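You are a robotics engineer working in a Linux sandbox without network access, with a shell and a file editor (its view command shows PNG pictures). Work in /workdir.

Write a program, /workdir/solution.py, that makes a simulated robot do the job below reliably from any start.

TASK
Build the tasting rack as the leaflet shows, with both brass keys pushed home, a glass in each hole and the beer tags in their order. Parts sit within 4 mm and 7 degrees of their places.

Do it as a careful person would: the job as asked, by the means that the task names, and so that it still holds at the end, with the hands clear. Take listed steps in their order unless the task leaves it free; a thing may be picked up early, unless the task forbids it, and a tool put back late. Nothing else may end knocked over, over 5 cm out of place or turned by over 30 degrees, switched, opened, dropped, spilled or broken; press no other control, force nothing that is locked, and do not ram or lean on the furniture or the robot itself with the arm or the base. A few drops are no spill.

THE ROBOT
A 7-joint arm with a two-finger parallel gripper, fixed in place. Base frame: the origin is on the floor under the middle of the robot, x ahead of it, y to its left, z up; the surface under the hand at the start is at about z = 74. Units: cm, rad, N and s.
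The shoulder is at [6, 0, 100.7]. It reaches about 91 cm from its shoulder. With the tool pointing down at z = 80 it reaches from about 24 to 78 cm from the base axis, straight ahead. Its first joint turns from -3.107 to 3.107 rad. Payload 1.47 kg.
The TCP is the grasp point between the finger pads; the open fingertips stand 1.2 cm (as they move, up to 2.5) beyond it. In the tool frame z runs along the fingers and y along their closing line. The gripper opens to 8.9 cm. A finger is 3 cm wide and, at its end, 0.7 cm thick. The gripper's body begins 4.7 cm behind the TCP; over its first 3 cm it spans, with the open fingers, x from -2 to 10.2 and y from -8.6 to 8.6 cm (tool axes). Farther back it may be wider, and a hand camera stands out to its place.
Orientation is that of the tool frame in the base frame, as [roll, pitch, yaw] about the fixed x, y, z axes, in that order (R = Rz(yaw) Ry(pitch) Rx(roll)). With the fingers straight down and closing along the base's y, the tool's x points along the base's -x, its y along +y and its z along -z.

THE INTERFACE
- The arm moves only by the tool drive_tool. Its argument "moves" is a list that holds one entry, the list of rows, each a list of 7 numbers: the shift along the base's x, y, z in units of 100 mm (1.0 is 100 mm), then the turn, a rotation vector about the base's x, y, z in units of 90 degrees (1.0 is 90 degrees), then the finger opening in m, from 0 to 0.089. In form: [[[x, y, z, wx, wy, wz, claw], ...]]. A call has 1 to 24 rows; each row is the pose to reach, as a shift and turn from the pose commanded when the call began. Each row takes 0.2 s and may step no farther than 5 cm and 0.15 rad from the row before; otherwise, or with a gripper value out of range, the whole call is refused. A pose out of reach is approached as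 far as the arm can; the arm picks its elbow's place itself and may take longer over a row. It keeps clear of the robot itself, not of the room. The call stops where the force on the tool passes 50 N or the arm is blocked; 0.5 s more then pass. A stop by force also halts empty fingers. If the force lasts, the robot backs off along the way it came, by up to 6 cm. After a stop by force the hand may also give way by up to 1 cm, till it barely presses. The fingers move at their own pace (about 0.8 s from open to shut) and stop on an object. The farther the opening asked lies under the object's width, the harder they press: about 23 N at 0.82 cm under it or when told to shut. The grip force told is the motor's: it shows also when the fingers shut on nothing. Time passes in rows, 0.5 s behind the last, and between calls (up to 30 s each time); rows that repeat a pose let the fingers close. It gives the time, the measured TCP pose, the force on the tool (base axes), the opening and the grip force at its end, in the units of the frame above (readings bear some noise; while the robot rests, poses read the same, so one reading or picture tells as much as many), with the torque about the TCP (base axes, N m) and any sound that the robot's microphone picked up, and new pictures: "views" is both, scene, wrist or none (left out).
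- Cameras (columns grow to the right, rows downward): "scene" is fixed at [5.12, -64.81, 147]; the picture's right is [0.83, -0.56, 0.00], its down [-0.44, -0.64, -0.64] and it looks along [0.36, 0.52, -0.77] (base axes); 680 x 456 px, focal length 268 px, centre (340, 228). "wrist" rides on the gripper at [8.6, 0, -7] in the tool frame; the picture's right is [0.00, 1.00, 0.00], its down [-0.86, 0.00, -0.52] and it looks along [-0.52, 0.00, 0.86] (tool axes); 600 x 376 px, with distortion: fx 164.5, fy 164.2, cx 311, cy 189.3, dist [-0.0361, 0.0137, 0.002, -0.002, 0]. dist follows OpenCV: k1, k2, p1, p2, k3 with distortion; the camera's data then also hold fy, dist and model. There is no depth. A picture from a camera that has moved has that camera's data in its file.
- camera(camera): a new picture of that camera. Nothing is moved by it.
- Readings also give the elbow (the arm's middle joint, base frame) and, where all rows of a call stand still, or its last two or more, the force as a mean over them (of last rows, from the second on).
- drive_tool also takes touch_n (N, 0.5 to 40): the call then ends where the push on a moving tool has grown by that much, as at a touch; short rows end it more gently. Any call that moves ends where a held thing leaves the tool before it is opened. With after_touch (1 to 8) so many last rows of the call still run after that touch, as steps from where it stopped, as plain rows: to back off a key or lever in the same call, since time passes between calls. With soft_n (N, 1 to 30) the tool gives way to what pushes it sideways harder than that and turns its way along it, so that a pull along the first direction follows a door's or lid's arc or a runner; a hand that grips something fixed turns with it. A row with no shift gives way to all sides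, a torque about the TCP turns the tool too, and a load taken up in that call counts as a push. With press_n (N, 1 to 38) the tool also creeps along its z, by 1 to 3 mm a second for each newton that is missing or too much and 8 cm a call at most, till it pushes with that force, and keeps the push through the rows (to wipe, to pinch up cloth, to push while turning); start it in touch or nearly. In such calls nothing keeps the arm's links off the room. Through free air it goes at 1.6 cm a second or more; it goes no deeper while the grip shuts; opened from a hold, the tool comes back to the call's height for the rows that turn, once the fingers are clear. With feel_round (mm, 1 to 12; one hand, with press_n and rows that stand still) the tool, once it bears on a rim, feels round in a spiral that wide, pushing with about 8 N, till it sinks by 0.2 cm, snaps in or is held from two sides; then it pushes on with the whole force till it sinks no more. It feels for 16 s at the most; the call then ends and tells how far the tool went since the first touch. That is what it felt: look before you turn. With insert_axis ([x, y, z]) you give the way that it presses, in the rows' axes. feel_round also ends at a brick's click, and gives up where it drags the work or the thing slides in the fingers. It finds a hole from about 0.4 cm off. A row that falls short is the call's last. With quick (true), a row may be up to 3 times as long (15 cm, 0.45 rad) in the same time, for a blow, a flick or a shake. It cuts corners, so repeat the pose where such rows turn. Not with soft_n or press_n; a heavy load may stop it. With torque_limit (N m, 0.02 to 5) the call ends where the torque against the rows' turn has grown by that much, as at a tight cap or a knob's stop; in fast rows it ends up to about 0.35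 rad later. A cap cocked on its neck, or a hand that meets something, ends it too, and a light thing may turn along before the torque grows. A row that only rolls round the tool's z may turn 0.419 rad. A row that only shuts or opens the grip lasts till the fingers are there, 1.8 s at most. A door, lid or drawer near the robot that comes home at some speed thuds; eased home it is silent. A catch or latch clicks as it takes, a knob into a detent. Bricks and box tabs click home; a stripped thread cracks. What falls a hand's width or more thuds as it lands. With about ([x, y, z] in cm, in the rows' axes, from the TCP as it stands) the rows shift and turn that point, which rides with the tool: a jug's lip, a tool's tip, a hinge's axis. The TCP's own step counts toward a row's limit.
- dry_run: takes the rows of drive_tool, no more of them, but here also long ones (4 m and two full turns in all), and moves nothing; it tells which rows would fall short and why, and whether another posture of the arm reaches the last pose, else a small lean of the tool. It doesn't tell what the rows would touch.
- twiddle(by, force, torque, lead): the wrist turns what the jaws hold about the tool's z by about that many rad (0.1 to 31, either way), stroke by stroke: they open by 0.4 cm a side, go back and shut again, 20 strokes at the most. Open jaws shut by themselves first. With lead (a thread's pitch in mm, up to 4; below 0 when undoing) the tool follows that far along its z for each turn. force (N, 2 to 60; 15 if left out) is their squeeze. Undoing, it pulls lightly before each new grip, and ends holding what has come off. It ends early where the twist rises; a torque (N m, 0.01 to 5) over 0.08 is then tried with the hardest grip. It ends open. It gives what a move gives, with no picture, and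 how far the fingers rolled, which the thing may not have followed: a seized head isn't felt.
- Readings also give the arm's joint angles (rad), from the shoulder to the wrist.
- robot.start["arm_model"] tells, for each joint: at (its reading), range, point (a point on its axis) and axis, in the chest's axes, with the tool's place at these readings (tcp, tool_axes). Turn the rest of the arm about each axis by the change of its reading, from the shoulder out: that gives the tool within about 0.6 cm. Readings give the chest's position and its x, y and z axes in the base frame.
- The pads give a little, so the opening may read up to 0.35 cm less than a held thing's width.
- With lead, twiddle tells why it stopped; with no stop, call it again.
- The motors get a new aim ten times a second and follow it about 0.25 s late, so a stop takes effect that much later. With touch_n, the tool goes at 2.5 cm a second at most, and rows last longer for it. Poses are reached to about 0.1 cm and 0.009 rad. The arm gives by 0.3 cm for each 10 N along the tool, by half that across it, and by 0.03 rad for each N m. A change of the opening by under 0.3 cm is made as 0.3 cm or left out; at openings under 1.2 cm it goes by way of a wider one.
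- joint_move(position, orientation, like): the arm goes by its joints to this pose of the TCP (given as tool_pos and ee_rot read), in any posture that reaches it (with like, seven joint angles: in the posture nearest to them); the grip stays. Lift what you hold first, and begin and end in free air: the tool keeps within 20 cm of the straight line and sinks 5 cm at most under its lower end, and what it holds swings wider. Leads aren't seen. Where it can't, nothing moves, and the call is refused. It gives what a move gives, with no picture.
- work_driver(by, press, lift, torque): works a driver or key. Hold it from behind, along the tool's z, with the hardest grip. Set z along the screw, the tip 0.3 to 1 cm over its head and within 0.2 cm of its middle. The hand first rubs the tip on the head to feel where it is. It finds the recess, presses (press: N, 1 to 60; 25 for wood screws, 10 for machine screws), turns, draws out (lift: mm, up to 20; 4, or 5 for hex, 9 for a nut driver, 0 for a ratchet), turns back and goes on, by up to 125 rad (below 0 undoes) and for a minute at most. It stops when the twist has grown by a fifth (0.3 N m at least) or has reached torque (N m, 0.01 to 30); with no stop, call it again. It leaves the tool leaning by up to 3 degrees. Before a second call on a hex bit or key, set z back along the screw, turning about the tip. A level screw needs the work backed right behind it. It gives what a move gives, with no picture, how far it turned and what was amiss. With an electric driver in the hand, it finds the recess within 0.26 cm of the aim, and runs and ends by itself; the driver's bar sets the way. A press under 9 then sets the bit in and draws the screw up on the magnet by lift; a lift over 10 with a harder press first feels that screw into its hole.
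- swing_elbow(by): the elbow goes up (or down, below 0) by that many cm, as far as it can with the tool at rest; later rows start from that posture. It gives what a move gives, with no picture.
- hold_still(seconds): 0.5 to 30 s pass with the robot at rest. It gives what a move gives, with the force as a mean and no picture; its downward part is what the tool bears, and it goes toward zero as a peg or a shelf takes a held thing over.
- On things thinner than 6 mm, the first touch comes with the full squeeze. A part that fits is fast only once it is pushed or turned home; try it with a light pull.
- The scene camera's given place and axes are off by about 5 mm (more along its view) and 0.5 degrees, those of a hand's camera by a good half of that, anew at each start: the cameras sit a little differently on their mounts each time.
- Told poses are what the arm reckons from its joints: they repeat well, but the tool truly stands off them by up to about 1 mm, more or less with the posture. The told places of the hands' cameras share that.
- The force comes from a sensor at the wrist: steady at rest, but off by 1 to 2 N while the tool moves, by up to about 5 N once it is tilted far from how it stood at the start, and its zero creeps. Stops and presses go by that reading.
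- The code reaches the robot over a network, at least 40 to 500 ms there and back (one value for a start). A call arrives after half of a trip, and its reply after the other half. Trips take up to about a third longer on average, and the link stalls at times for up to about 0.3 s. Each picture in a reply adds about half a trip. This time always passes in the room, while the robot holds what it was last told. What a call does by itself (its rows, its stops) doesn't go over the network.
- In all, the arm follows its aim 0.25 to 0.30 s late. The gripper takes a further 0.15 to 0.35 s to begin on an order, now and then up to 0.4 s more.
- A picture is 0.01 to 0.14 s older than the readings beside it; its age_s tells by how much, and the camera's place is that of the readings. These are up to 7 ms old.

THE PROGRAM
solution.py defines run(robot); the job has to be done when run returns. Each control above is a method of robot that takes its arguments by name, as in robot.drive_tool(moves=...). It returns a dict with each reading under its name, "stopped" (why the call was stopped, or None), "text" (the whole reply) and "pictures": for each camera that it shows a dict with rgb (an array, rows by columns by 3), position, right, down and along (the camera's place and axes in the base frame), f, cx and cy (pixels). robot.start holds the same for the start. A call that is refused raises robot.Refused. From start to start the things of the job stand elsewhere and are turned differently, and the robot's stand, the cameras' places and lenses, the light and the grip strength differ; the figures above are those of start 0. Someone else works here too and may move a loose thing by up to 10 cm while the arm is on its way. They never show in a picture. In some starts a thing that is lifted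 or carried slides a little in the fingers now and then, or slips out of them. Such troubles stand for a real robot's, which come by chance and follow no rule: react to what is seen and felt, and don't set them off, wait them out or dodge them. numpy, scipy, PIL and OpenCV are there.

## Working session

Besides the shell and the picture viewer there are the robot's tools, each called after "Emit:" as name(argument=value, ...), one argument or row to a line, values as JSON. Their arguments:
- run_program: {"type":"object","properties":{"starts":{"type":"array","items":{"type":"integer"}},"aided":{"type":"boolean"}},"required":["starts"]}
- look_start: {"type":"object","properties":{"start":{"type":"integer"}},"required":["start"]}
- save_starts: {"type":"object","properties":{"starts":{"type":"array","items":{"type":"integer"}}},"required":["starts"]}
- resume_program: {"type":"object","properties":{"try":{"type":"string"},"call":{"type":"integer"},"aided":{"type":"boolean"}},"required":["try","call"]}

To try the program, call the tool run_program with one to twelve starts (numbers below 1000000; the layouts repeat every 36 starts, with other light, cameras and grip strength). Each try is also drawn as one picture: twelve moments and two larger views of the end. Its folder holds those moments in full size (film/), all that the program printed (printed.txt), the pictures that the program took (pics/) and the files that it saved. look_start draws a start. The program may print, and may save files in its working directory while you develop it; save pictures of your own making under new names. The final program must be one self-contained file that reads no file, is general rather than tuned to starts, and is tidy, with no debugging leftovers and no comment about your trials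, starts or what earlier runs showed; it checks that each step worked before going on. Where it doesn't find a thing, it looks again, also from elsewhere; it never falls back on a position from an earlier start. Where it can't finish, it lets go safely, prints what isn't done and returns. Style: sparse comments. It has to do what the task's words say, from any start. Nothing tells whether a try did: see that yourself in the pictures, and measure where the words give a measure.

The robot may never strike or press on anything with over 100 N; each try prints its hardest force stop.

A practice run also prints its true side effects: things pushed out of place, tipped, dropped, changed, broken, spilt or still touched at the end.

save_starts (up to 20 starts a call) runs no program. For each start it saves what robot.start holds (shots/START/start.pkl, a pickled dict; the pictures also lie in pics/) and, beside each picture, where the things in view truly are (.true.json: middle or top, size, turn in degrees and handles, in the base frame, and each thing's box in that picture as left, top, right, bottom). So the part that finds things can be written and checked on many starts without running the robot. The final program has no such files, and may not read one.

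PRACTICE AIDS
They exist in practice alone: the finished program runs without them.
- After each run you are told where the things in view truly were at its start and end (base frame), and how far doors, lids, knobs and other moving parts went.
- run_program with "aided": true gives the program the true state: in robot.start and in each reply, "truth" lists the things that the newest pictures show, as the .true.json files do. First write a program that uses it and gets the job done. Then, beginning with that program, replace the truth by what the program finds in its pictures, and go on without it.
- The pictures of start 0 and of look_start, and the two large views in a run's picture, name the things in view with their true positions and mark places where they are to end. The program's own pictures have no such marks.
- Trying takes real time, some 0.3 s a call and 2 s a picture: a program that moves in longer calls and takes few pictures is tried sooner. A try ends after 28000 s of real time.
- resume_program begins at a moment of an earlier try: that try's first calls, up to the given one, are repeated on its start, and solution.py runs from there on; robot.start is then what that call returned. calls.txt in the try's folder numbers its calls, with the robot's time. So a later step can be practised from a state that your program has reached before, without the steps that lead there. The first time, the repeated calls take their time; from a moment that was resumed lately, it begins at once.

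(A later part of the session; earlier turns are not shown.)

View /workdir/v/b.png

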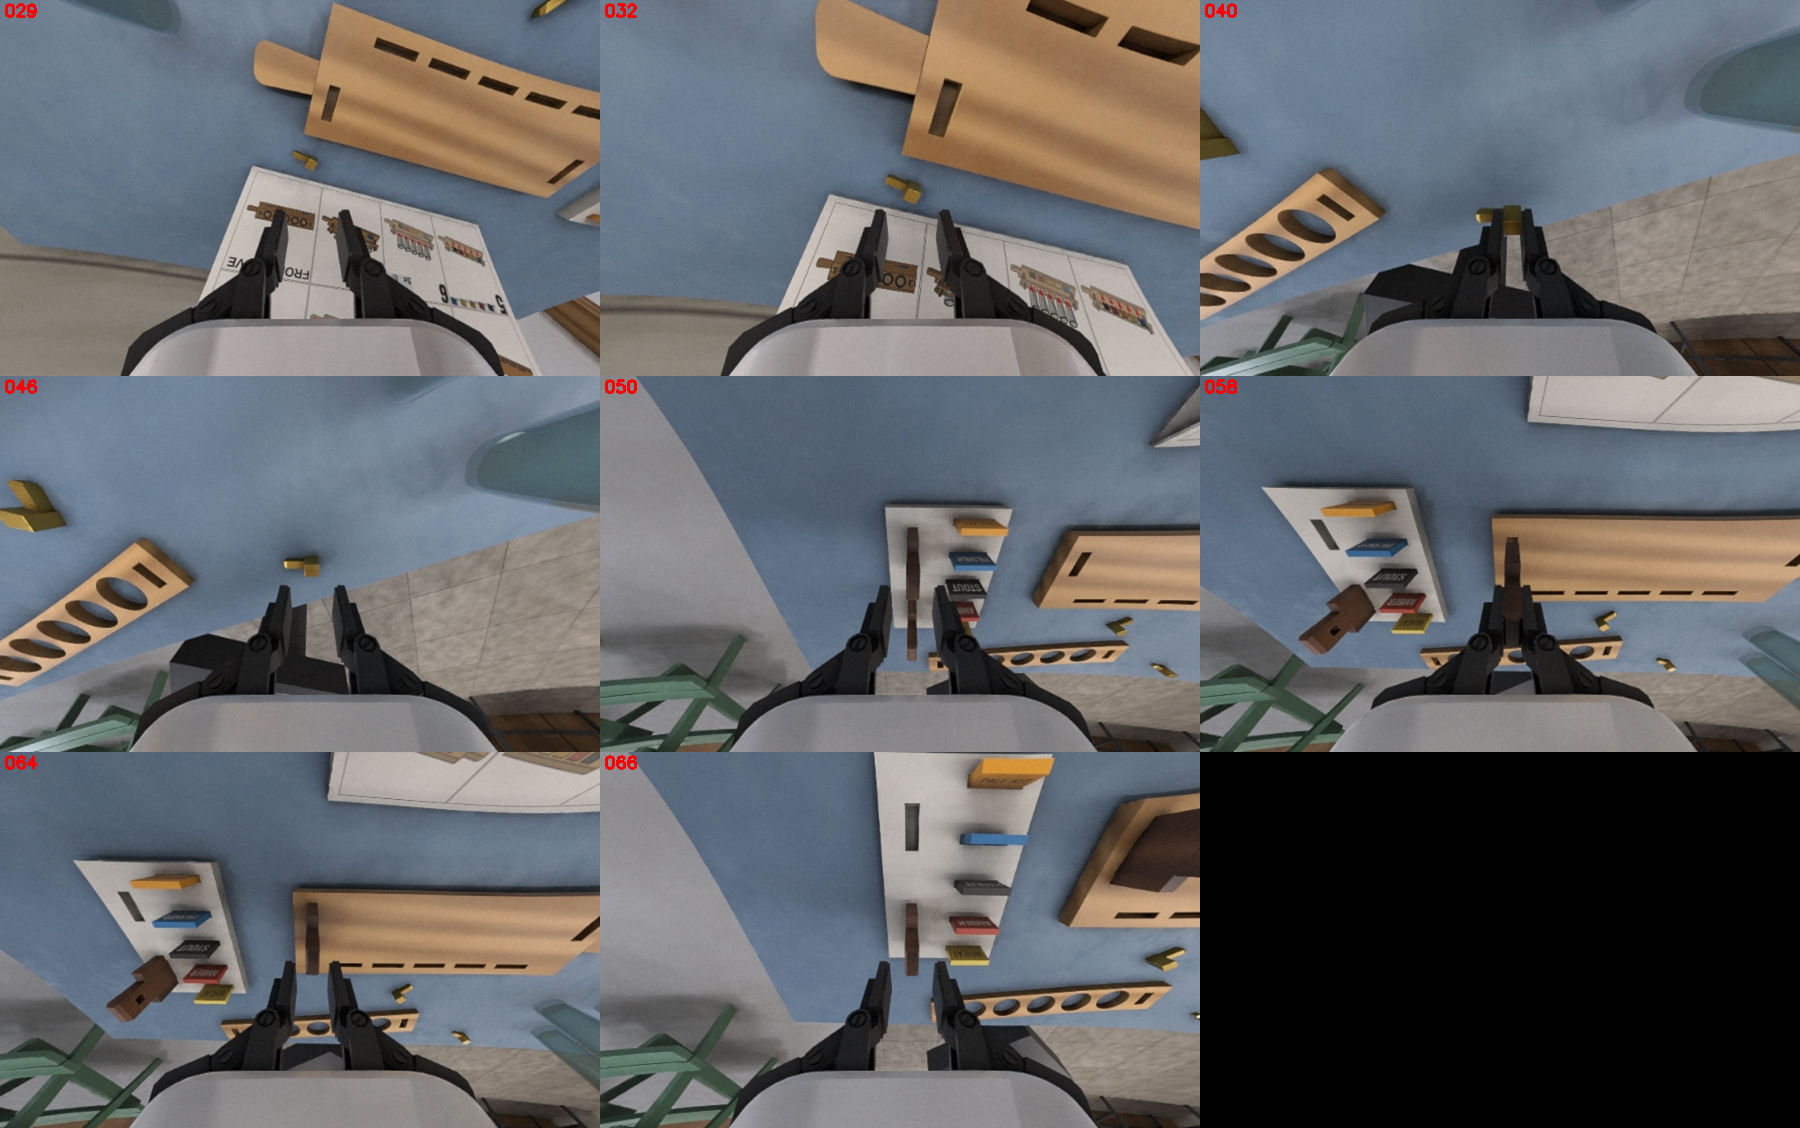

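```bash
cd /workdir && md5sum solution.py final_028.py && wc -l solution.py && grep -nE "open\(|pickle|truth|np\.load|imwrite|imread" solution.py | head; grep -c "#" solution.py; sed -n 1,60p m29.py; cat m28.py | head -80; cat q44.py
```

```text
f8be91c121e07e7cdcd4ecd6184b45c1  solution.py
f8be91c121e07e7cdcd4ecd6184b45c1  final_028.py
1949 solution.py
2
from m28 import check
check({1012:"56.3 34.6 -41|68.3 26.9 42.2 49.8|68.5 26.7 42.0 50.0|55.3 38.4|55.4 38.4 50.7 42.5 60.0 34.2 45.9 46.6 64.6 30.1|41.7 41.8 46.3 37.7 51.0 33.5 55.6 29.4 60.2 25.4",
1013:"44.7 38.6 -44|56.2 30.2 31.2 54.5|56.4 30.1 31.0 54.7|43.8 42.3|48.3 38.0 34.9 51.0 43.7 42.3 52.6 33.8 39.3 46.6|30.4 46.4 34.8 42.1 39.3 37.7 43.7 33.4 48.1 29.1",
1014:"53.6 33.4 -39|65.8 26.0 38.9 48.1|66.0 25.8 38.7 48.2|52.4 37.0|62.1 29.1 52.5 37.1 42.9 45.0 57.2 33.1 47.7 41.0|38.7 40.0 43.5 36.1 48.3 32.1 53.0 28.1 57.9 24.2",
1015:"53.3 -16.4 -90|55.3 -30.5 55.3 4.3|55.4 4.5 55.3 -30.7|55.3 -13.2|55.3 -19.3 55.3 -25.5 55.4 -7.0 55.4 -13.2 55.4 -0.8|48.9 -0.7 48.9 -6.9 49.0 -13.1 49.0 -19.3 48.9 -25.5",
1016:"53.6 -7.2 -91|55.5 -21.3 56.0 13.5|55.4 -21.6 56.0 13.7|55.8 -3.9|55.7 -4.0 55.9 2.3 55.6 -16.4 55.7 -10.2 55.9 8.5|49.5 8.6 49.4 2.4 49.3 -3.9 49.2 -10.0 49.1 -16.3",
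1017:"50.8 35.9 -43|62.5 27.8 37.0 51.4|36.9 51.6 62.7 27.7|49.8 39.6|58.9 31.2 40.7 48.2 45.2 44.0 54.4 35.4 49.9 39.6|36.3 43.4 40.9 39.2 45.4 34.9 49.9 30.7 54.5 26.5",
1018:"47.5 30.6 -42|59.3 22.7 33.4 45.8|33.2 46.0 59.5 22.5|46.4 34.2|55.7 26.0 51.1 30.1 41.9 38.5 37.2 42.6 46.3 34.2|32.8 37.7 37.5 33.6 42.1 29.5 46.8 25.4 51.4 21.2",
1019:"47.8 -0.5 -89|50.0 -14.6 49.6 20.2|49.7 20.4 50.0 -14.9|49.8 2.7|49.8 -3.5 49.8 9.0 49.6 15.2 49.8 2.8 49.9 -9.7|43.3 15.1 43.3 8.9 43.4 2.7 43.5 -3.5 43.5 -9.7",
1020:"55.7 -6.0 -88|58.2 -20.0 57.1 14.7|58.2 -20.3 57.0 15.0|57.6 -2.6|57.4 3.5 57.7 -2.7 58.1 -15.0 57.9 -8.9 57.3 9.8|50.9 9.6 51.1 3.3 51.3 -2.8 51.5 -9.0 51.6 -15.2",
1021:"45.9 -18.6 -90|47.8 -32.7 48.1 2.1|47.7 -33.0 48.1 2.3|47.9 -15.3|48.1 -9.2 47.9 -27.6 47.9 -21.4 48.0 -15.2 48.1 -3.0|41.7 -2.9 41.6 -9.1 41.6 -15.3 41.5 -21.5 41.4 -27.7",
1022:"50.9 -15.6 -89|53.1 -29.7 52.8 5.1|53.2 -30.0 52.8 5.3|52.9 -12.3|53.1 -24.6 52.9 -6.0 52.8 0.2 53.0 -18.5 52.9 -12.2|46.4 0.0 46.5 -6.2 46.5 -12.3 46.5 -18.5 46.6 -24.7",
1023:"53.7 38.1 -46|65.0 29.5 40.6 54.4|65.2 29.3 40.5 54.6|52.8 42.0|57.1 37.5 48.4 46.4 61.4 33.1 52.8 41.9 44.1 50.8|39.5 46.3 43.9 41.9 48.2 37.4 52.6 33.0 56.9 28.6"})
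import numpy as np
# paddle x y yaw | legs | keys | deck | glasses | tags in beer order
D={1000:"43.6 41.4 -45|55.0 32.9 30.4 57.5|55.2 32.7 30.2 57.7|42.7 45.2|47.1 40.7 38.3 49.6 51.5 36.5 34.0 53.9 42.7 45.3|29.4 49.4 33.7 45.0 38.1 40.7 42.5 36.2 46.9 31.9",
1001:"43.1 -12.7 -92|44.6 -26.8 45.9 7.9|44.6 -27.0 45.9 8.2|45.3 -9.5|44.8 -21.8 45.8 2.9 45.1 -15.7 45.6 -3.3 45.3 -9.5|39.3 3.1 39.1 -3.1 38.9 -9.2 38.7 -15.4 38.4 -21.6",
1002:"56.8 0.2 -92|58.4 -13.9 59.5 20.8|58.4 -14.2 59.6 21.0|59.0 3.4|58.6 -9.1 59.3 15.8 59.0 3.4 58.8 -2.8 59.3 9.6|52.9 16.0 52.8 9.8 52.6 3.6 52.4 -2.6 52.2 -8.8",
1003:"55.1 -4.7 -96|55.8 -18.9 59.1 15.7|55.7 -19.2 59.1 16.0|57.5 -1.6|56.8 -7.8 57.5 -1.6 56.2 -14.0 58.7 10.9 58.0 4.7|52.3 11.4 51.6 5.2 51.0 -1.0 50.4 -7.1 49.8 -13.3",
1004:"53.7 6.0 -103|52.5 -8.1 60.2 25.8|52.4 -8.3|56.4 8.8|55.0 2.7 56.4 8.9 59.1 21.0 57.8 14.8 53.6 -3.3|52.9 22.3 51.5 16.3 50.1 10.3 48.8 4.2 47.4 -1.9",
1005:"55.9 -16.1 -93|57.2 -30.3 59.0 4.5|59.1 4.7 57.2 -30.6|58.1 -13.0|58.6 -6.8 57.4 -25.4 57.8 -19.3 58.1 -13.0 58.8 -0.5|52.3 -0.2 52.0 -6.4 51.7 -12.5 51.4 -18.7 51.1 -24.9",
1006:"47.3 33.0 -51|57.8 23.4 35.7 50.2|35.5 50.4 58.0 23.2|46.8 36.8|50.8 32.0 38.9 46.4 42.8 41.6 46.8 36.9 54.8 27.2|33.8 42.3 37.8 37.5 41.8 32.7 45.8 27.9 49.6 23.2",
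1007:"52.1 31.8 140|40.0 39.3 66.6 17.0|66.8 16.8 39.8 39.4|53.3 28.1|48.5 32.1 58.1 24.1 43.8 36.1 53.3 28.1 62.8 20.2|66.9 25.1 62.2 29.1 57.5 33.1 52.7 37.0 47.9 41.0",
1008:"46.3 2.3 -88|48.8 -11.6 47.5 23.1|47.6 23.4 48.8 -11.9|48.2 5.7|48.2 5.8 48.7 -6.7 48.4 -0.5 47.7 18.2 48.0 11.9|41.3 17.9 41.6 11.7 41.8 5.4 42.0 -0.7 42.3 -6.9",
1009:"62.9 -8.5 -85|66.3 -22.4 63.0 12.2|66.3 -22.7 63.0 12.4|64.7 -5.1|65.8 -17.5 64.1 0.9 65.2 -11.3 63.6 7.2 64.7 -5.1|57.1 6.7 57.6 0.5 58.3 -5.6 58.8 -11.9 59.4 -18.0",
1010:"55.0 24.3 140|43.0 31.9 69.5 9.4|42.8 32.1|56.3 20.7|47.0 28.6 51.6 24.7 56.5 20.5 65.8 12.6 61.2 16.6|69.8 17.5 65.1 21.5 60.4 25.5 55.7 29.5 50.9 33.6",
1011:"47.9 0.3 -86|50.9 -13.6 48.5 21.1|50.9 -13.8 48.5 21.4|49.7 3.7|50.6 -8.6 50.2 -2.5 49.7 3.8 49.3 9.9 49.0 16.1|42.5 15.7 42.9 9.4 43.3 3.3 43.8 -2.9 44.2 -9.1"}
def check(D):
  for s,t in D.items():
    g=[np.array(p.split(),float) for p in t.split('|')]; c,yaw=g[0][:2],np.radians(g[0][2]); legs,keys,deck,gl,tags=[a.reshape(-1,2) for a in g[1:]]
    d=legs[0]-legs[1]; a=np.arctan2(d[1],d[0]); yaw+=np.clip((a-yaw+np.pi/2)%np.pi-np.pi/2,-.009,.009)
    R=np.array([[np.cos(yaw),-np.sin(yaw)],[np.sin(yaw),np.cos(yaw)]]); loc=lambda P:(P-c)@R+[3.3,0]
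    near=lambda P,W:np.linalg.norm(loc(P)[:,None]-np.array(W),axis=2).min(1).max(); X=6.2*np.arange(-2,3)
    print(s,'legs %.2f keys(%d) %.2f deck %.2f glasses %.2f tags %.2f'%(near(legs,[(-17.4,2),(17.4,2)]),len(keys),near(keys,[(-17.65,2),(17.65,2)]),near(deck,[(0,2)]),max(near(gl,[(x,2) for x in X]),np.abs(np.sort(loc(gl)[:,0])-X).max()),np.linalg.norm(loc(tags)-np.c_[X,[-4.4]*5],axis=1).max()))
if __name__=='__main__': check(D)
exec(open('/workdir/dev.py').read())
def key_crops(run_name,c,yaw):
    P=flat(c[0],c[1],76.1,np.radians(yaw))@frame((-3.3,0,0)); ims=[]
    files=sorted(glob.glob(f'runs/{run_name}/pics/*_wrist.png'),key=lambda f:int(os.path.basename(f).split('_')[0]))[-2:]
    for f,place in zip(files,KEY_PLACES):
        p=loadpic(f[:-4]); v=View(p,8.89); u=v.pixels(apply(inv(v.pose),[(P@place)[:3,3]+Z]))[0].astype(int)
        ims.append(label(bgr(p,6,(max(u[0]-38,0),max(u[1]-30,0),u[0]+38,u[1]+30)),run_name[4:]+' '+os.path.basename(f)[:3]))
    return ims
if __name__=='__main__':
    sheet(key_crops('028_start1004',(53.7,6.0),-103)+key_crops('028_start1010',(55.0,24.3),140),'v/keys.png')
```

Emit:
run_program(
  starts=[1024,1025,1026,1027,1028,1029,1030,1031,1032,1033,1034,1035],
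)

```text
start 1024: the program ran to its end; ended at 729 s after 367 calls; force stops 0; side effects: none; picture: runs/030_start1024/film.png
truly, at the start (base frame, cm): flight paddle middle [47.5, 3.7, 75.1], turned -90.0 degrees; rack leg middle [42.1, 48.1, 78.9], turned -119.0 degrees; brass key middle [56.2, 1.3, 74.9], turned 113.0 degrees; rack leg middle [50.8, 43.2, 78.9], turned -119.0 degrees; brass key middle [29.6, -17.5, 74.9], turned -73.0 degrees; glass deck middle [29.5, 8.4, 74.6], turned 78.0 degrees; flight glass middle [57.8, -39.1, 78.8], turned -11.0 degrees; pilsner tag middle [46.7, 37.5, 76.6], turned -119.0 degrees; flight glass middle [47.5, -26.1, 78.8], turned 14.0 degrees; wheat tag middle [35.7, 43.7, 76.6], turned -119.0 degrees; flight glass middle [30.7, -29.2, 78.8], turned -48.0 degrees; pale ale tag middle [50.4, 35.5, 76.6], turned -119.0 degrees; flight glass middle [47.8, -35.1, 78.8], turned 98.0 degrees; amber tag middle [39.4, 41.6, 76.6], turned -119.0 degrees; flight glass middle [64.1, -28.9, 78.8], turned -65.0 degrees; stout tag middle [43.1, 39.6, 76.6], turned -119.0 degrees
truly, at the end (base frame, cm): flight paddle middle [47.5, 3.7, 75.0], turned -90.0 degrees; rack leg middle [49.5, -10.4, 79.4], turned -90.0 degrees; brass key middle [49.5, -10.7, 82.0], turned -90.0 degrees; rack leg middle [49.5, 24.3, 79.4], turned -90.0 degrees; brass key middle [49.6, 24.6, 82.1], turned 90.0 degrees; glass deck middle [49.5, 6.9, 80.5], turned -90.0 degrees; flight glass middle [49.6, 13.1, 80.9], turned 90.0 degrees; pilsner tag middle [43.1, 19.4, 77.0], turned -90.0 degrees; flight glass middle [49.4, 0.6, 80.9], turned 120.0 degrees; wheat tag middle [43.1, 13.2, 77.0], turned -90.0 degrees; flight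 glass middle [49.5, -5.5, 80.9], turned -78.0 degrees; pale ale tag middle [43.1, 7.0, 77.0], turned -90.0 degrees; flight glass middle [49.6, 6.9, 80.9], turned -143.0 degrees; amber tag middle [43.1, 0.8, 77.0], turned -90.0 degrees; flight glass middle [49.5, 19.3, 80.9], turned 25.0 degrees; stout tag middle [43.1, -5.4, 77.0], turned -90.0 degrees
Trouble: the key is no longer where it was
Trouble: the key slipped out of the fingers

start 1025: the program ran to its end; ended at 597 s after 307 calls; force stops 0; side effects: none; picture: runs/030_start1025/film.png
truly, at the start (base frame, cm): flight paddle middle [38.5, -38.5, 75.1], turned -125.0 degrees; rack leg middle [64.5, -1.4, 78.9], turned -118.0 degrees; brass key middle [14.7, -58.4, 74.9], turned -73.0 degrees; rack leg middle [73.3, -6.1, 78.9], turned -118.0 degrees; brass key middle [3.2, -45.5, 74.9], turned -130.0 degrees; glass deck middle [25.8, -23.3, 74.6], turned -144.0 degrees; flight glass middle [1.6, -56.7, 78.8], turned -127.0 degrees; pilsner tag middle [69.3, -11.9, 76.6], turned -118.0 degrees; flight glass middle [4.3, -36.2, 78.8], turned 46.0 degrees; wheat tag middle [58.2, -5.9, 76.6], turned -118.0 degrees; flight glass middle [8.5, -49.4, 78.8], turned -30.0 degrees; pale ale tag middle [72.9, -13.9, 76.6], turned -118.0 degrees; flight glass middle [23.2, -73.4, 78.8], turned 11.0 degrees; amber tag middle [61.9, -7.9, 76.6], turned -118.0 degrees; flight glass middle [19.3, -64.2, 78.8], turned 149.0 degrees; stout tag middle [65.6, -9.9, 76.6], turned -118.0 degrees
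truly, at the end (base frame, cm): flight paddle middle [38.5, -38.5, 75.0], turned -125.0 degrees; rack leg middle [32.1, -51.2, 79.4], turned -125.0 degrees; brass key middle [31.9, -51.4, 82.0], turned -125.0 degrees; rack leg middle [52.0, -22.7, 79.4], turned -125.0 degrees; brass key middle [52.2, -22.5, 82.0], turned 55.0 degrees; glass deck middle [42.0, -37.0, 80.5], turned 55.0 degrees; flight glass middle [42.0, -37.0, 80.9], turned -147.0 degrees; pilsner tag middle [43.9, -23.1, 77.0], turned -125.0 degrees; flight glass middle [35.0, -47.1, 80.9], turned 26.0 degrees; wheat tag middle [40.3, -28.1, 77.0], turned -125.0 degrees; flight glass middle [38.6, -42.0, 80.9], turned -50.0 degrees; pale ale tag middle [36.8, -33.3, 77.0], turned -125.0 degrees; flight glass middle [49.1, -26.9, 80.9], turned 111.0 degrees; amber tag middle [33.3, -38.3, 77.0], turned -125.0 degrees; flight glass middle [45.6, -32.0, 80.9], turned 114.0 degrees; stout tag middle [29.7, -43.4, 77.0], turned -124.0 degrees
Trouble: the key slipped out of the fingers

start 1026: the program ran to its end; ended at 750 s after 375 calls; force stops 0; side effects: none; picture: runs/030_start1026/film.png
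truly, at the start (base frame, cm): flight paddle middle [47.8, 39.8, 75.1], turned 128.0 degrees; rack leg middle [11.1, 62.0, 78.9], turned -48.0 degrees; brass key middle [69.3, 20.6, 74.9], turned -73.0 degrees; rack leg middle [18.5, 68.7, 78.9], turned -48.0 degrees; brass key middle [88.2, 16.5, 74.9], turned -161.0 degrees; glass deck middle [31.2, 31.9, 74.6], turned 127.0 degrees; flight glass middle [76.7, 24.9, 78.8], turned -35.0 degrees; pilsner tag middle [22.6, 63.0, 76.6], turned -48.0 degrees; flight glass middle [83.3, 20.5, 78.8], turned -123.0 degrees; wheat tag middle [13.3, 54.5, 76.6], turned -48.0 degrees; flight glass middle [73.1, 14.2, 78.8], turned 56.0 degrees; pale ale tag middle [25.7, 65.8, 76.6], turned -48.0 degrees; flight glass middle [58.1, 6.6, 78.8], turned -119.0 degrees; amber tag middle [16.4, 57.4, 76.6], turned -48.0 degrees; flight glass middle [65.5, 0.2, 78.8], turned -21.0 degrees; stout tag middle [19.5, 60.2, 76.6], turned -48.0 degrees
truly, at the end (base frame, cm): flight paddle middle [47.8, 39.8, 75.0], turned 128.0 degrees; rack leg middle [37.5, 49.6, 79.4], turned 128.0 degrees; brass key middle [59.3, 22.2, 82.0], turned -52.0 degrees; rack leg middle [59.1, 22.4, 79.4], turned 129.0 degrees; brass key middle [37.3, 49.8, 82.0], turned 128.0 degrees; glass deck middle [48.2, 36.0, 80.5], turned 129.0 degrees; flight glass middle [55.9, 26.4, 80.9], turned -72.0 degrees; pilsner tag middle [61.0, 30.3, 77.0], turned 128.0 degrees; flight glass middle [40.6, 45.7, 80.9], turned -39.0 degrees; wheat tag middle [57.1, 35.1, 77.0], turned 128.0 degrees; flight glass middle [52.1, 31.2, 80.9], turned 5.0 degrees; pale ale tag middle [53.3, 39.9, 77.0], turned 128.0 degrees; flight glass middle [44.5, 40.9, 80.9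], turned -2.0 degrees; amber tag middle [49.4, 44.9, 77.0], turned -51.0 degrees; flight glass middle [48.2, 36.0, 80.9], turned 92.0 degrees; stout tag middle [45.6, 49.7, 77.0], turned 128.0 degrees
Trouble: the amber tag slipped out of the fingers

start 1027: the program ran to its end; ended at 521 s after 272 calls; force stops 0; side effects: none; picture: runs/030_start1027/film.png
truly, at the start (base frame, cm): flight paddle middle [52.0, 32.8, 75.1], turned -42.0 degrees; rack leg middle [10.0, 44.6, 78.9], turned -40.0 degrees; brass key middle [67.6, 9.1, 74.9], turned 81.0 degrees; rack leg middle [16.5, 52.2, 78.9], turned -40.0 degrees; brass key middle [75.3, 10.2, 74.9], turned -84.0 degrees; glass deck middle [41.2, 21.2, 74.6], turned -37.0 degrees; flight glass middle [60.9, 1.1, 78.8], turned -73.0 degrees; pilsner tag middle [21.3, 47.1, 76.6], turned -40.0 degrees; flight glass middle [78.8, -10.3, 78.8], turned -51.0 degrees; wheat tag middle [13.2, 37.5, 76.6], turned -40.0 degrees; flight glass middle [42.3, 5.0, 78.8], turned 70.0 degrees; pale ale tag middle [24.0, 50.3, 76.6], turned -40.0 degrees; flight glass middle [85.1, 16.1, 78.8], turned 27.0 degrees; amber tag middle [15.9, 40.7, 76.6], turned -40.0 degrees; flight glass middle [55.2, -7.7, 78.8], turned -144.0 degrees; stout tag middle [18.6, 43.9, 76.6], turned -40.0 degrees
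truly, at the end (base frame, cm): flight paddle middle [52.0, 32.8, 75.0], turned -42.0 degrees; rack leg middle [63.8, 25.0, 79.4], turned -42.0 degrees; brass key middle [64.0, 24.8, 82.0], turned -42.0 degrees; rack leg middle [37.9, 48.1, 79.4], turned -42.0 degrees; brass key middle [37.7, 48.3, 82.0], turned 138.0 degrees; glass deck middle [50.8, 36.6, 80.5], turned 138.0 degrees; flight glass middle [50.9, 36.5, 80.9], turned -100.0 degrees; pilsner tag middle [37.4, 40.0, 77.0], turned -42.0 degrees; flight glass middle [46.2, 40.7, 80.9], turned -63.0 degrees; wheat tag middle [42.0, 35.9, 77.0], turned -42.0 degrees; flight glass middle [60.2, 28.4, 80.9], turned 27.0 degrees; pale ale tag middle [46.6, 31.8, 77.0], turned -42.0 degrees; flight glass middle [41.5, 44.9, 80.9], turned 121.0 degrees; amber tag middle [51.3, 27.6, 77.0], turned -42.0 degrees; flight glass middle [55.5, 32.4, 80.9], turned -156.0 degrees; stout tag middle [55.8, 23.6, 77.0], turned -41.0 degrees

start 1028: the program ran to its end; ended at 614 s after 308 calls; force stops 0; side effects: none; picture: runs/030_start1028/film.png
truly, at the start (base frame, cm): flight paddle middle [47.1, -16.3, 75.1], turned -89.0 degrees; rack leg middle [41.9, 24.4, 78.9], turned -96.0 degrees; brass key middle [35.6, -58.5, 74.9], turned 110.0 degrees; rack leg middle [51.8, 23.4, 78.9], turned -96.0 degrees; brass key middle [37.3, -18.5, 74.9], turned 80.0 degrees; glass deck middle [29.2, -6.9, 74.6], turned -94.0 degrees; flight glass middle [61.9, -44.1, 78.8], turned -99.0 degrees; pilsner tag middle [50.3, 16.6, 76.6], turned -96.0 degrees; flight glass middle [34.8, -41.0, 78.8], turned 115.0 degrees; wheat tag middle [37.8, 17.8, 76.6], turned -96.0 degrees; flight glass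 middle [65.0, -57.1, 78.8], turned 56.0 degrees; pale ale tag middle [54.5, 16.1, 76.6], turned -96.0 degrees; flight glass middle [39.8, -49.1, 78.8], turned -101.0 degrees; amber tag middle [42.0, 17.4, 76.6], turned -96.0 degrees; flight glass middle [47.2, -60.3, 78.8], turned -68.0 degrees; stout tag middle [46.2, 17.0, 76.6], turned -96.0 degrees
truly, at the end (base frame, cm): flight paddle middle [47.2, -16.3, 75.0], turned -89.0 degrees; rack leg middle [49.3, -30.3, 79.4], turned -90.0 degrees; brass key middle [49.0, 4.7, 82.0], turned 91.0 degrees; rack leg middle [49.0, 4.4, 79.4], turned -89.0 degrees; brass key middle [49.3, -30.6, 82.1], turned -90.0 degrees; glass deck middle [49.1, -13.0, 80.5], turned 90.0 degrees; flight glass middle [49.1, -13.0, 80.9], turned -128.0 degrees; pilsner tag middle [42.6, -0.6, 77.0], turned -90.0 degrees; flight glass middle [49.2, -25.4, 80.9], turned 101.0 degrees; wheat tag middle [42.7, -6.8, 77.0], turned -89.0 degrees; flight glass middle [49.1, -0.5, 80.9], turned 56.0 degrees; pale ale tag middle [42.7, -13.0, 77.0], turned -90.0 degrees; flight glass middle [49.1, -19.2, 80.9], turned -113.0 degrees; amber tag middle [42.8, -19.2, 77.0], turned -90.0 degrees; flight glass middle [49.1, -6.8, 80.9], turned -83.0 degrees; stout tag middle [42.9, -25.4, 77.0], turned -90.0 degrees
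Trouble: the glass has been moved

start 1029: the program ran to its end; ended at 509 s after 254 calls; force stops 0; side effects: none; picture: runs/030_start1029/film.png
truly, at the start (base frame, cm): flight paddle middle [49.8, 4.3, 75.1], turned -85.0 degrees; rack leg middle [33.4, 44.8, 78.9], turned -105.0 degrees; brass key middle [27.0, -26.1, 74.9], turned 77.0 degrees; rack leg middle [43.0, 42.2, 78.9], turned -105.0 degrees; brass key middle [63.0, -33.9, 74.9], turned 136.0 degrees; glass deck middle [30.2, 5.7, 74.6], turned 83.0 degrees; flight glass middle [70.0, -22.4, 78.8], turned -109.0 degrees; pilsner tag middle [40.5, 35.7, 76.6], turned -105.0 degrees; flight glass middle [39.0, -27.1, 78.8], turned -97.0 degrees; wheat tag middle [28.3, 38.9, 76.6], turned -105.0 degrees; flight glass middle [52.2, -43.4, 78.8], turned 123.0 degrees; pale ale tag middle [44.5, 34.6, 76.6], turned -105.0 degrees; flight glass middle [41.2, -35.4, 78.8], turned -171.0 degrees; amber tag middle [32.3, 37.9, 76.6], turned -105.0 degrees; flight glass middle [52.5, -24.2, 78.8], turned -64.0 degrees; stout tag middle [36.4, 36.8, 76.6], turned -105.0 degrees
truly, at the end (base frame, cm): flight paddle middle [49.8, 4.3, 75.0], turned -85.0 degrees; rack leg middle [52.9, -9.5, 79.4], turned -85.0 degrees; brass key middle [52.9, -9.8, 82.0], turned -85.0 degrees; rack leg middle [50.1, 25.1, 79.4], turned -85.0 degrees; brass key middle [50.1, 25.4, 82.0], turned 95.0 degrees; glass deck middle [51.5, 7.8, 80.5], turned -85.0 degrees; flight glass middle [50.5, 20.2, 80.9], turned -14.0 degrees; pilsner tag middle [44.1, 19.6, 77.0], turned -85.0 degrees; flight glass middle [52.6, -4.6, 80.9], turned -122.0 degrees; wheat tag middle [44.7, 13.4,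 77.0], turned -86.0 degrees; flight glass middle [51.0, 13.9, 80.9], turned -113.0 degrees; pale ale tag middle [45.2, 7.3, 77.0], turned -85.0 degrees; flight glass middle [52.1, 1.6, 80.9], turned 160.0 degrees; amber tag middle [45.7, 1.1, 77.0], turned -85.0 degrees; flight glass middle [51.5, 7.7, 80.9], turned 46.0 degrees; stout tag middle [46.2, -5.1, 77.0], turned -85.0 degrees

start 1030: the program ran to its end; ended at 522 s after 277 calls; force stops 0; side effects: none; picture: runs/030_start1030/film.png
truly, at the start (base frame, cm): flight paddle middle [56.1, -14.2, 75.1], turned 85.0 degrees; rack leg middle [41.6, 31.5, 78.9], turned -114.0 degrees; brass key middle [28.7, -25.2, 74.9], turned 45.0 degrees; rack leg middle [50.7, 27.4, 78.9], turned -114.0 degrees; brass key middle [29.4, -43.4, 74.9], turned 111.0 degrees; glass deck middle [37.0, -8.8, 74.6], turned 90.0 degrees; flight glass middle [42.0, -34.0, 78.8], turned -42.0 degrees; pilsner tag middle [47.1, 21.4, 76.6], turned -114.0 degrees; flight glass middle [42.1, -49.1, 78.8], turned -100.0 degrees; wheat tag middle [35.6, 26.5, 76.6], turned -114.0 degrees; flight glass middle [60.5, -53.5, 78.8], turned 158.0 degrees; pale ale tag middle [51.0, 19.6, 76.6], turned -114.0 degrees; flight glass middle [36.6, -57.8, 78.8], turned -176.0 degrees; amber tag middle [39.5, 24.8, 76.6], turned -114.0 degrees; flight glass middle [56.6, -43.3, 78.8], turned -59.0 degrees; stout tag middle [43.3, 23.1, 76.6], turned -114.0 degrees
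truly, at the end (base frame, cm): flight paddle middle [56.1, -14.2, 75.0], turned 85.0 degrees; rack leg middle [55.3, 0.0, 79.4], turned 85.0 degrees; brass key middle [55.3, 0.2, 82.0], turned 85.0 degrees; rack leg middle [52.4, -34.7, 79.4], turned 85.0 degrees; brass key middle [52.4, -35.0, 82.0], turned -95.0 degrees; glass deck middle [53.9, -17.4, 80.5], turned 85.0 degrees; flight glass middle [54.9, -5.0, 80.9], turned -77.0 degrees; pilsner tag middle [59.2, -30.2, 77.0], turned 85.0 degrees; flight glass middle [54.4, -11.2, 80.9], turned -120.0 degrees; wheat tag middle [59.6, -24.1, 77.0], turned 85.0 degrees; flight glass middle [52.9, -29.7, 80.9], turned 138.0 degrees; pale ale tag middle [60.2, -17.9, 77.0], turned 85.0 degrees; flight glass middle [53.8, -17.4, 80.9], turned 164.0 degrees; amber tag middle [60.7, -11.7, 77.0], turned 85.0 degrees; flight glass middle [53.4, -23.5, 80.9], turned -94.0 degrees; stout tag middle [61.2, -5.5, 77.0], turned 85.0 degrees

start 1031: the program ran to its end; ended at 513 s after 269 calls; force stops 0; side effects: none; picture: runs/030_start1031/film.png
truly, at the start (base frame, cm): flight paddle middle [53.9, -14.1, 75.1], turned -89.0 degrees; rack leg middle [43.4, 30.4, 78.9], turned -105.0 degrees; brass key middle [51.3, -61.7, 74.9], turned 16.0 degrees; rack leg middle [53.0, 27.9, 78.9], turned -105.0 degrees; brass key middle [31.4, -51.1, 74.9], turned -121.0 degrees; glass deck middle [37.6, -9.9, 74.6], turned -85.0 degrees; flight glass middle [52.9, -51.7, 78.8], turned -4.0 degrees; pilsner tag middle [50.5, 21.3, 76.6], turned -105.0 degrees; flight glass middle [40.5, -47.4, 78.8], turned -75.0 degrees; wheat tag middle [38.3, 24.5, 76.6], turned -105.0 degrees; flight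 glass middle [32.8, -38.2, 78.8], turned -154.0 degrees; pale ale tag middle [54.6, 20.3, 76.6], turned -105.0 degrees; flight glass middle [50.7, -42.3, 78.8], turned -17.0 degrees; amber tag middle [42.4, 23.4, 76.6], turned -105.0 degrees; flight glass middle [73.4, -42.1, 78.8], turned 136.0 degrees; stout tag middle [46.4, 22.4, 76.6], turned -105.0 degrees
truly, at the end (base frame, cm): flight paddle middle [53.9, -14.1, 75.0], turned -89.0 degrees; rack leg middle [56.1, -28.1, 79.4], turned -89.0 degrees; brass key middle [56.1, -28.4, 82.0], turned -89.0 degrees; rack leg middle [55.7, 6.6, 79.4], turned -89.0 degrees; brass key middle [55.7, 6.9, 82.0], turned 90.0 degrees; glass deck middle [55.9, -10.7, 80.5], turned 91.0 degrees; flight glass middle [55.8, -4.6, 80.9], turned -33.0 degrees; pilsner tag middle [49.3, 1.6, 77.0], turned -89.0 degrees; flight glass middle [56.0, -16.9, 80.9], turned -89.0 degrees; wheat tag middle [49.4, -4.6, 77.0], turned -90.0 degrees; flight glass middle [56.1, -23.1, 80.9], turned -171.0 degrees; pale ale tag middle [49.5, -10.8, 77.0], turned -89.0 degrees; flight glass middle [56.0, -10.7, 80.9], turned -46.0 degrees; amber tag middle [49.6, -17.0, 77.0], turned -89.0 degrees; flight glass middle [55.6, 1.6, 80.9], turned 77.0 degrees; stout tag middle [49.6, -23.2, 77.0], turned -89.0 degrees

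start 1032: the program ran to its end; ended at 551 s after 263 calls; force stops 0; side effects: none; picture: runs/030_start1032/film.png
truly, at the start (base frame, cm): flight paddle middle [51.7, 4.3, 75.1], turned -89.0 degrees; rack leg middle [39.6, 42.7, 78.9], turned -56.0 degrees; brass key middle [23.0, -9.5, 74.9], turned 70.0 degrees; rack leg middle [47.9, 48.3, 78.9], turned -56.0 degrees; brass key middle [22.1, -25.6, 74.9], turned -63.0 degrees; glass deck middle [35.7, 4.7, 74.6], turned -100.0 degrees; flight glass middle [29.1, -35.6, 78.8], turned -72.0 degrees; pilsner tag middle [51.1, 42.1, 76.6], turned -56.0 degrees; flight glass middle [40.5, -31.0, 78.8], turned -21.0 degrees; wheat tag middle [40.7, 35.0, 76.6], turned -56.0 degrees; flight glass middle [32.7, -20.7, 78.8], turned -123.0 degrees; pale ale tag middle [54.6, 44.4, 76.6], turned -56.0 degrees; flight glass middle [60.1, -43.1, 78.8], turned -28.0 degrees; amber tag middle [44.2, 37.4, 76.6], turned -56.0 degrees; flight glass middle [58.1, -30.4, 78.8], turned -159.0 degrees; stout tag middle [47.6, 39.7, 76.6], turned -56.0 degrees
truly, at the end (base frame, cm): flight paddle middle [51.7, 4.3, 75.0], turned -89.0 degrees; rack leg middle [54.0, -9.7, 79.4], turned -89.0 degrees; brass key middle [54.0, -10.0, 82.0], turned -89.0 degrees; rack leg middle [53.4, 25.0, 79.4], turned -89.0 degrees; brass key middle [53.4, 25.3, 82.0], turned 91.0 degrees; glass deck middle [53.7, 7.6, 80.5], turned 91.0 degrees; flight glass middle [53.8, 1.5, 80.9], turned 64.0 degrees; pilsner tag middle [47.1, 19.9, 77.0], turned -89.0 degrees; flight glass middle [53.7, 7.6, 80.9], turned 99.0 degrees; wheat tag middle [47.2, 13.8, 77.0], turned -89.0 degrees; flight glass middle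 [53.9, -4.6, 80.9], turned -153.0 degrees; pale ale tag middle [47.3, 7.6, 77.0], turned -89.0 degrees; flight glass middle [53.5, 20.1, 80.9], turned 77.0 degrees; amber tag middle [47.4, 1.4, 77.0], turned -89.0 degrees; flight glass middle [53.6, 13.9, 80.9], turned -53.0 degrees; stout tag middle [47.5, -4.8, 77.0], turned -89.0 degrees

start 1033: the program ran to its end; ended at 810 s after 388 calls; force stops 0; side effects: none; picture: runs/030_start1033/film.png
truly, at the start (base frame, cm): flight paddle middle [51.3, 35.3, 75.1], turned 138.0 degrees; rack leg middle [19.6, 65.1, 78.9], turned -66.0 degrees; brass key middle [33.8, 11.9, 74.9], turned 32.0 degrees; rack leg middle [28.7, 69.2, 78.9], turned -66.0 degrees; brass key middle [55.2, 15.9, 74.9], turned -49.0 degrees; glass deck middle [34.2, 28.4, 74.6], turned -47.0 degrees; flight glass middle [68.7, -0.2, 78.8], turned 83.0 degrees; pilsner tag middle [30.8, 62.4, 76.6], turned -66.0 degrees; flight glass middle [73.0, 12.1, 78.8], turned 125.0 degrees; wheat tag middle [19.3, 57.4, 76.6], turned -66.0 degrees; flight glass middle [57.0, 5.4, 78.8], turned -85.0 degrees; pale ale tag middle [34.6, 64.1, 76.6], turned -66.0 degrees; flight glass middle [65.6, -10.0, 78.8], turned -130.0 degrees; amber tag middle [23.1, 59.0, 76.6], turned -66.0 degrees; flight glass middle [79.3, 18.4, 78.8], turned -40.0 degrees; stout tag middle [26.9, 60.7, 76.6], turned -66.0 degrees
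truly, at the end (base frame, cm): flight paddle middle [51.3, 35.3, 75.0], turned 138.0 degrees; rack leg middle [39.5, 43.2, 79.4], turned 138.0 degrees; brass key middle [65.6, 19.8, 82.0], turned -42.0 degrees; rack leg middle [65.4, 20.0, 79.4], turned 138.0 degrees; brass key middle [39.3, 43.4, 82.0], turned 138.0 degrees; glass deck middle [52.5, 31.6, 80.5], turned -42.0 degrees; flight glass middle [52.5, 31.6, 80.9], turned 52.0 degrees; pilsner tag middle [66.0, 28.1, 77.0], turned 138.0 degrees; flight glass middle [57.0, 27.4, 80.9], turned 79.0 degrees; wheat tag middle [61.3, 32.2, 77.0], turned 138.0 degrees; flight glass middle [43.2, 39.9, 80.9], turned -109.0 degrees; pale ale tag middle [56.7, 36.4, 77.0], turned 138.0 degrees; flight glass middle [47.9, 35.7, 80.9], turned -142.0 degrees; amber tag middle [52.2, 40.5, 77.0], turned 138.0 degrees; flight glass middle [61.8, 23.3, 80.9], turned -66.0 degrees; stout tag middle [47.5, 44.6, 77.0], turned 138.0 degrees
Trouble: the key slipped out of the fingers
Trouble: the key slipped out of the fingers

start 1034: the program ran to its end; ended at 642 s after 321 calls; force stops 0; side effects: none; picture: runs/030_start1034/film.png
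truly, at the start (base frame, cm): flight paddle middle [52.5, 0.6, 75.1], turned -90.0 degrees; rack leg middle [32.3, 37.0, 78.9], turned -83.0 degrees; brass key middle [40.7, -40.8, 74.9], turned 131.0 degrees; rack leg middle [42.2, 38.3, 78.9], turned -83.0 degrees; brass key middle [40.1, -47.9, 74.9], turned 75.0 degrees; glass deck middle [36.2, 2.7, 74.6], turned 105.0 degrees; flight glass middle [32.4, -22.6, 78.8], turned 1.0 degrees; pilsner tag middle [42.3, 31.2, 76.6], turned -83.0 degrees; flight glass middle [52.7, -51.2, 78.8], turned -179.0 degrees; wheat tag middle [29.8, 29.7, 76.6], turned -83.0 degrees; flight glass middle [51.5, -35.1, 78.8], turned 140.0 degrees; pale ale tag middle [46.4, 31.8, 76.6], turned -83.0 degrees; flight glass middle [30.9, -30.4, 78.8], turned 100.0 degrees; amber tag middle [33.9, 30.2, 76.6], turned -83.0 degrees; flight glass middle [67.6, -21.7, 78.8], turned -25.0 degrees; stout tag middle [38.1, 30.7, 76.6], turned -83.0 degrees
truly, at the end (base frame, cm): flight paddle middle [52.5, 0.6, 75.0], turned -90.0 degrees; rack leg middle [54.4, -13.5, 79.4], turned -90.0 degrees; brass key middle [54.4, -13.8, 82.0], turned -90.0 degrees; rack leg middle [54.6, 21.3, 79.4], turned -90.0 degrees; brass key middle [54.6, 21.6, 82.0], turned 90.0 degrees; glass deck middle [54.5, 3.9, 80.5], turned -90.0 degrees; flight glass middle [54.5, -8.4, 80.9], turned -29.0 degrees; pilsner tag middle [48.2, 16.3, 77.0], turned -90.0 degrees; flight glass middle [54.5, 16.2, 80.9], turned -74.0 degrees; wheat tag middle [48.1, 10.1, 77.0], turned -91.0 degrees; flight glass middle [54.5, 3.9, 80.9], turned -115.0 degrees; pale ale tag middle [48.1, 3.8, 77.0], turned -90.0 degrees; flight glass middle [54.6, -2.3, 80.9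], turned 84.0 degrees; amber tag middle [48.1, -2.3, 77.0], turned -90.0 degrees; flight glass middle [54.6, 10.1, 80.9], turned 65.0 degrees; stout tag middle [48.1, -8.6, 77.0], turned -90.0 degrees
Trouble: the key was not gripped properly
Trouble: the rack is not where it was

start 1035: the program ran to its end; ended at 636 s after 310 calls; force stops 0; side effects: none; picture: runs/030_start1035/film.png
truly, at the start (base frame, cm): flight paddle middle [45.0, 37.2, 75.1], turned -46.0 degrees; rack leg middle [10.2, 61.5, 78.9], turned -44.0 degrees; brass key middle [74.2, 29.9, 74.9], turned -124.0 degrees; rack leg middle [17.2, 68.7, 78.9], turned -44.0 degrees; brass key middle [53.9, 3.3, 74.9], turned -144.0 degrees; glass deck middle [32.1, 28.1, 74.6], turned 138.0 degrees; flight glass middle [32.3, 14.7, 78.8], turned -163.0 degrees; pilsner tag middle [21.6, 63.2, 76.6], turned -44.0 degrees; wheat tag middle [12.8, 54.2, 76.6], turned -44.0 degrees; flight glass middle [62.0, -9.0, 78.8], turned 149.0 degrees; pale ale tag middle [24.5, 66.2, 76.6], turned -44.0 degrees; flight glass middle [68.1, 20.2, 78.8], turned 74.0 degrees; amber tag middle [15.8, 57.2, 76.6], turned -44.0 degrees; flight glass middle [66.0, 0.2, 78.8], turned -75.0 degrees; stout tag middle [18.7, 60.2, 76.6], turned -44.0 degrees; slotted block middle [16.5, 62.3, 74.8], turned -44.0 degrees
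truly, at the end (base frame, cm): flight paddle middle [45.0, 37.2, 75.0], turned -46.0 degrees; rack leg middle [32.0, 53.5, 79.4], turned -46.0 degrees; brass key middle [56.4, 28.3, 82.0], turned -46.0 degrees; rack leg middle [56.2, 28.4, 79.4], turned -46.0 degrees; brass key middle [31.9, 53.7, 82.0], turned 134.0 degrees; glass deck middle [44.1, 41.0, 80.5], turned -46.0 degrees; flight glass middle [52.8, 32.0, 80.9], turned 134.0 degrees; pilsner tag middle [30.9, 45.4, 77.0], turned -46.0 degrees; flight glass middle [35.4, 50.0, 80.9], turned -122.0 degrees; wheat tag middle [35.2, 41.0, 77.0], turned -46.0 degrees; flight glass middle [48.4, 36.5, 80.9], turned 133.0 degrees; pale ale tag middle [39.5, 36.5, 77.0], turned -47.0 degrees; flight glass middle [39.8, 45.5, 80.9], turned 178.0 degrees; amber tag middle [43.8, 32.0, 77.0], turned -46.0 degrees; flight glass middle [44.0, 41.0, 80.9], turned 44.0 degrees; stout tag middle [48.1, 27.6, 77.0], turned -46.0 degrees
Trouble: the leg slipped out of the fingers
```

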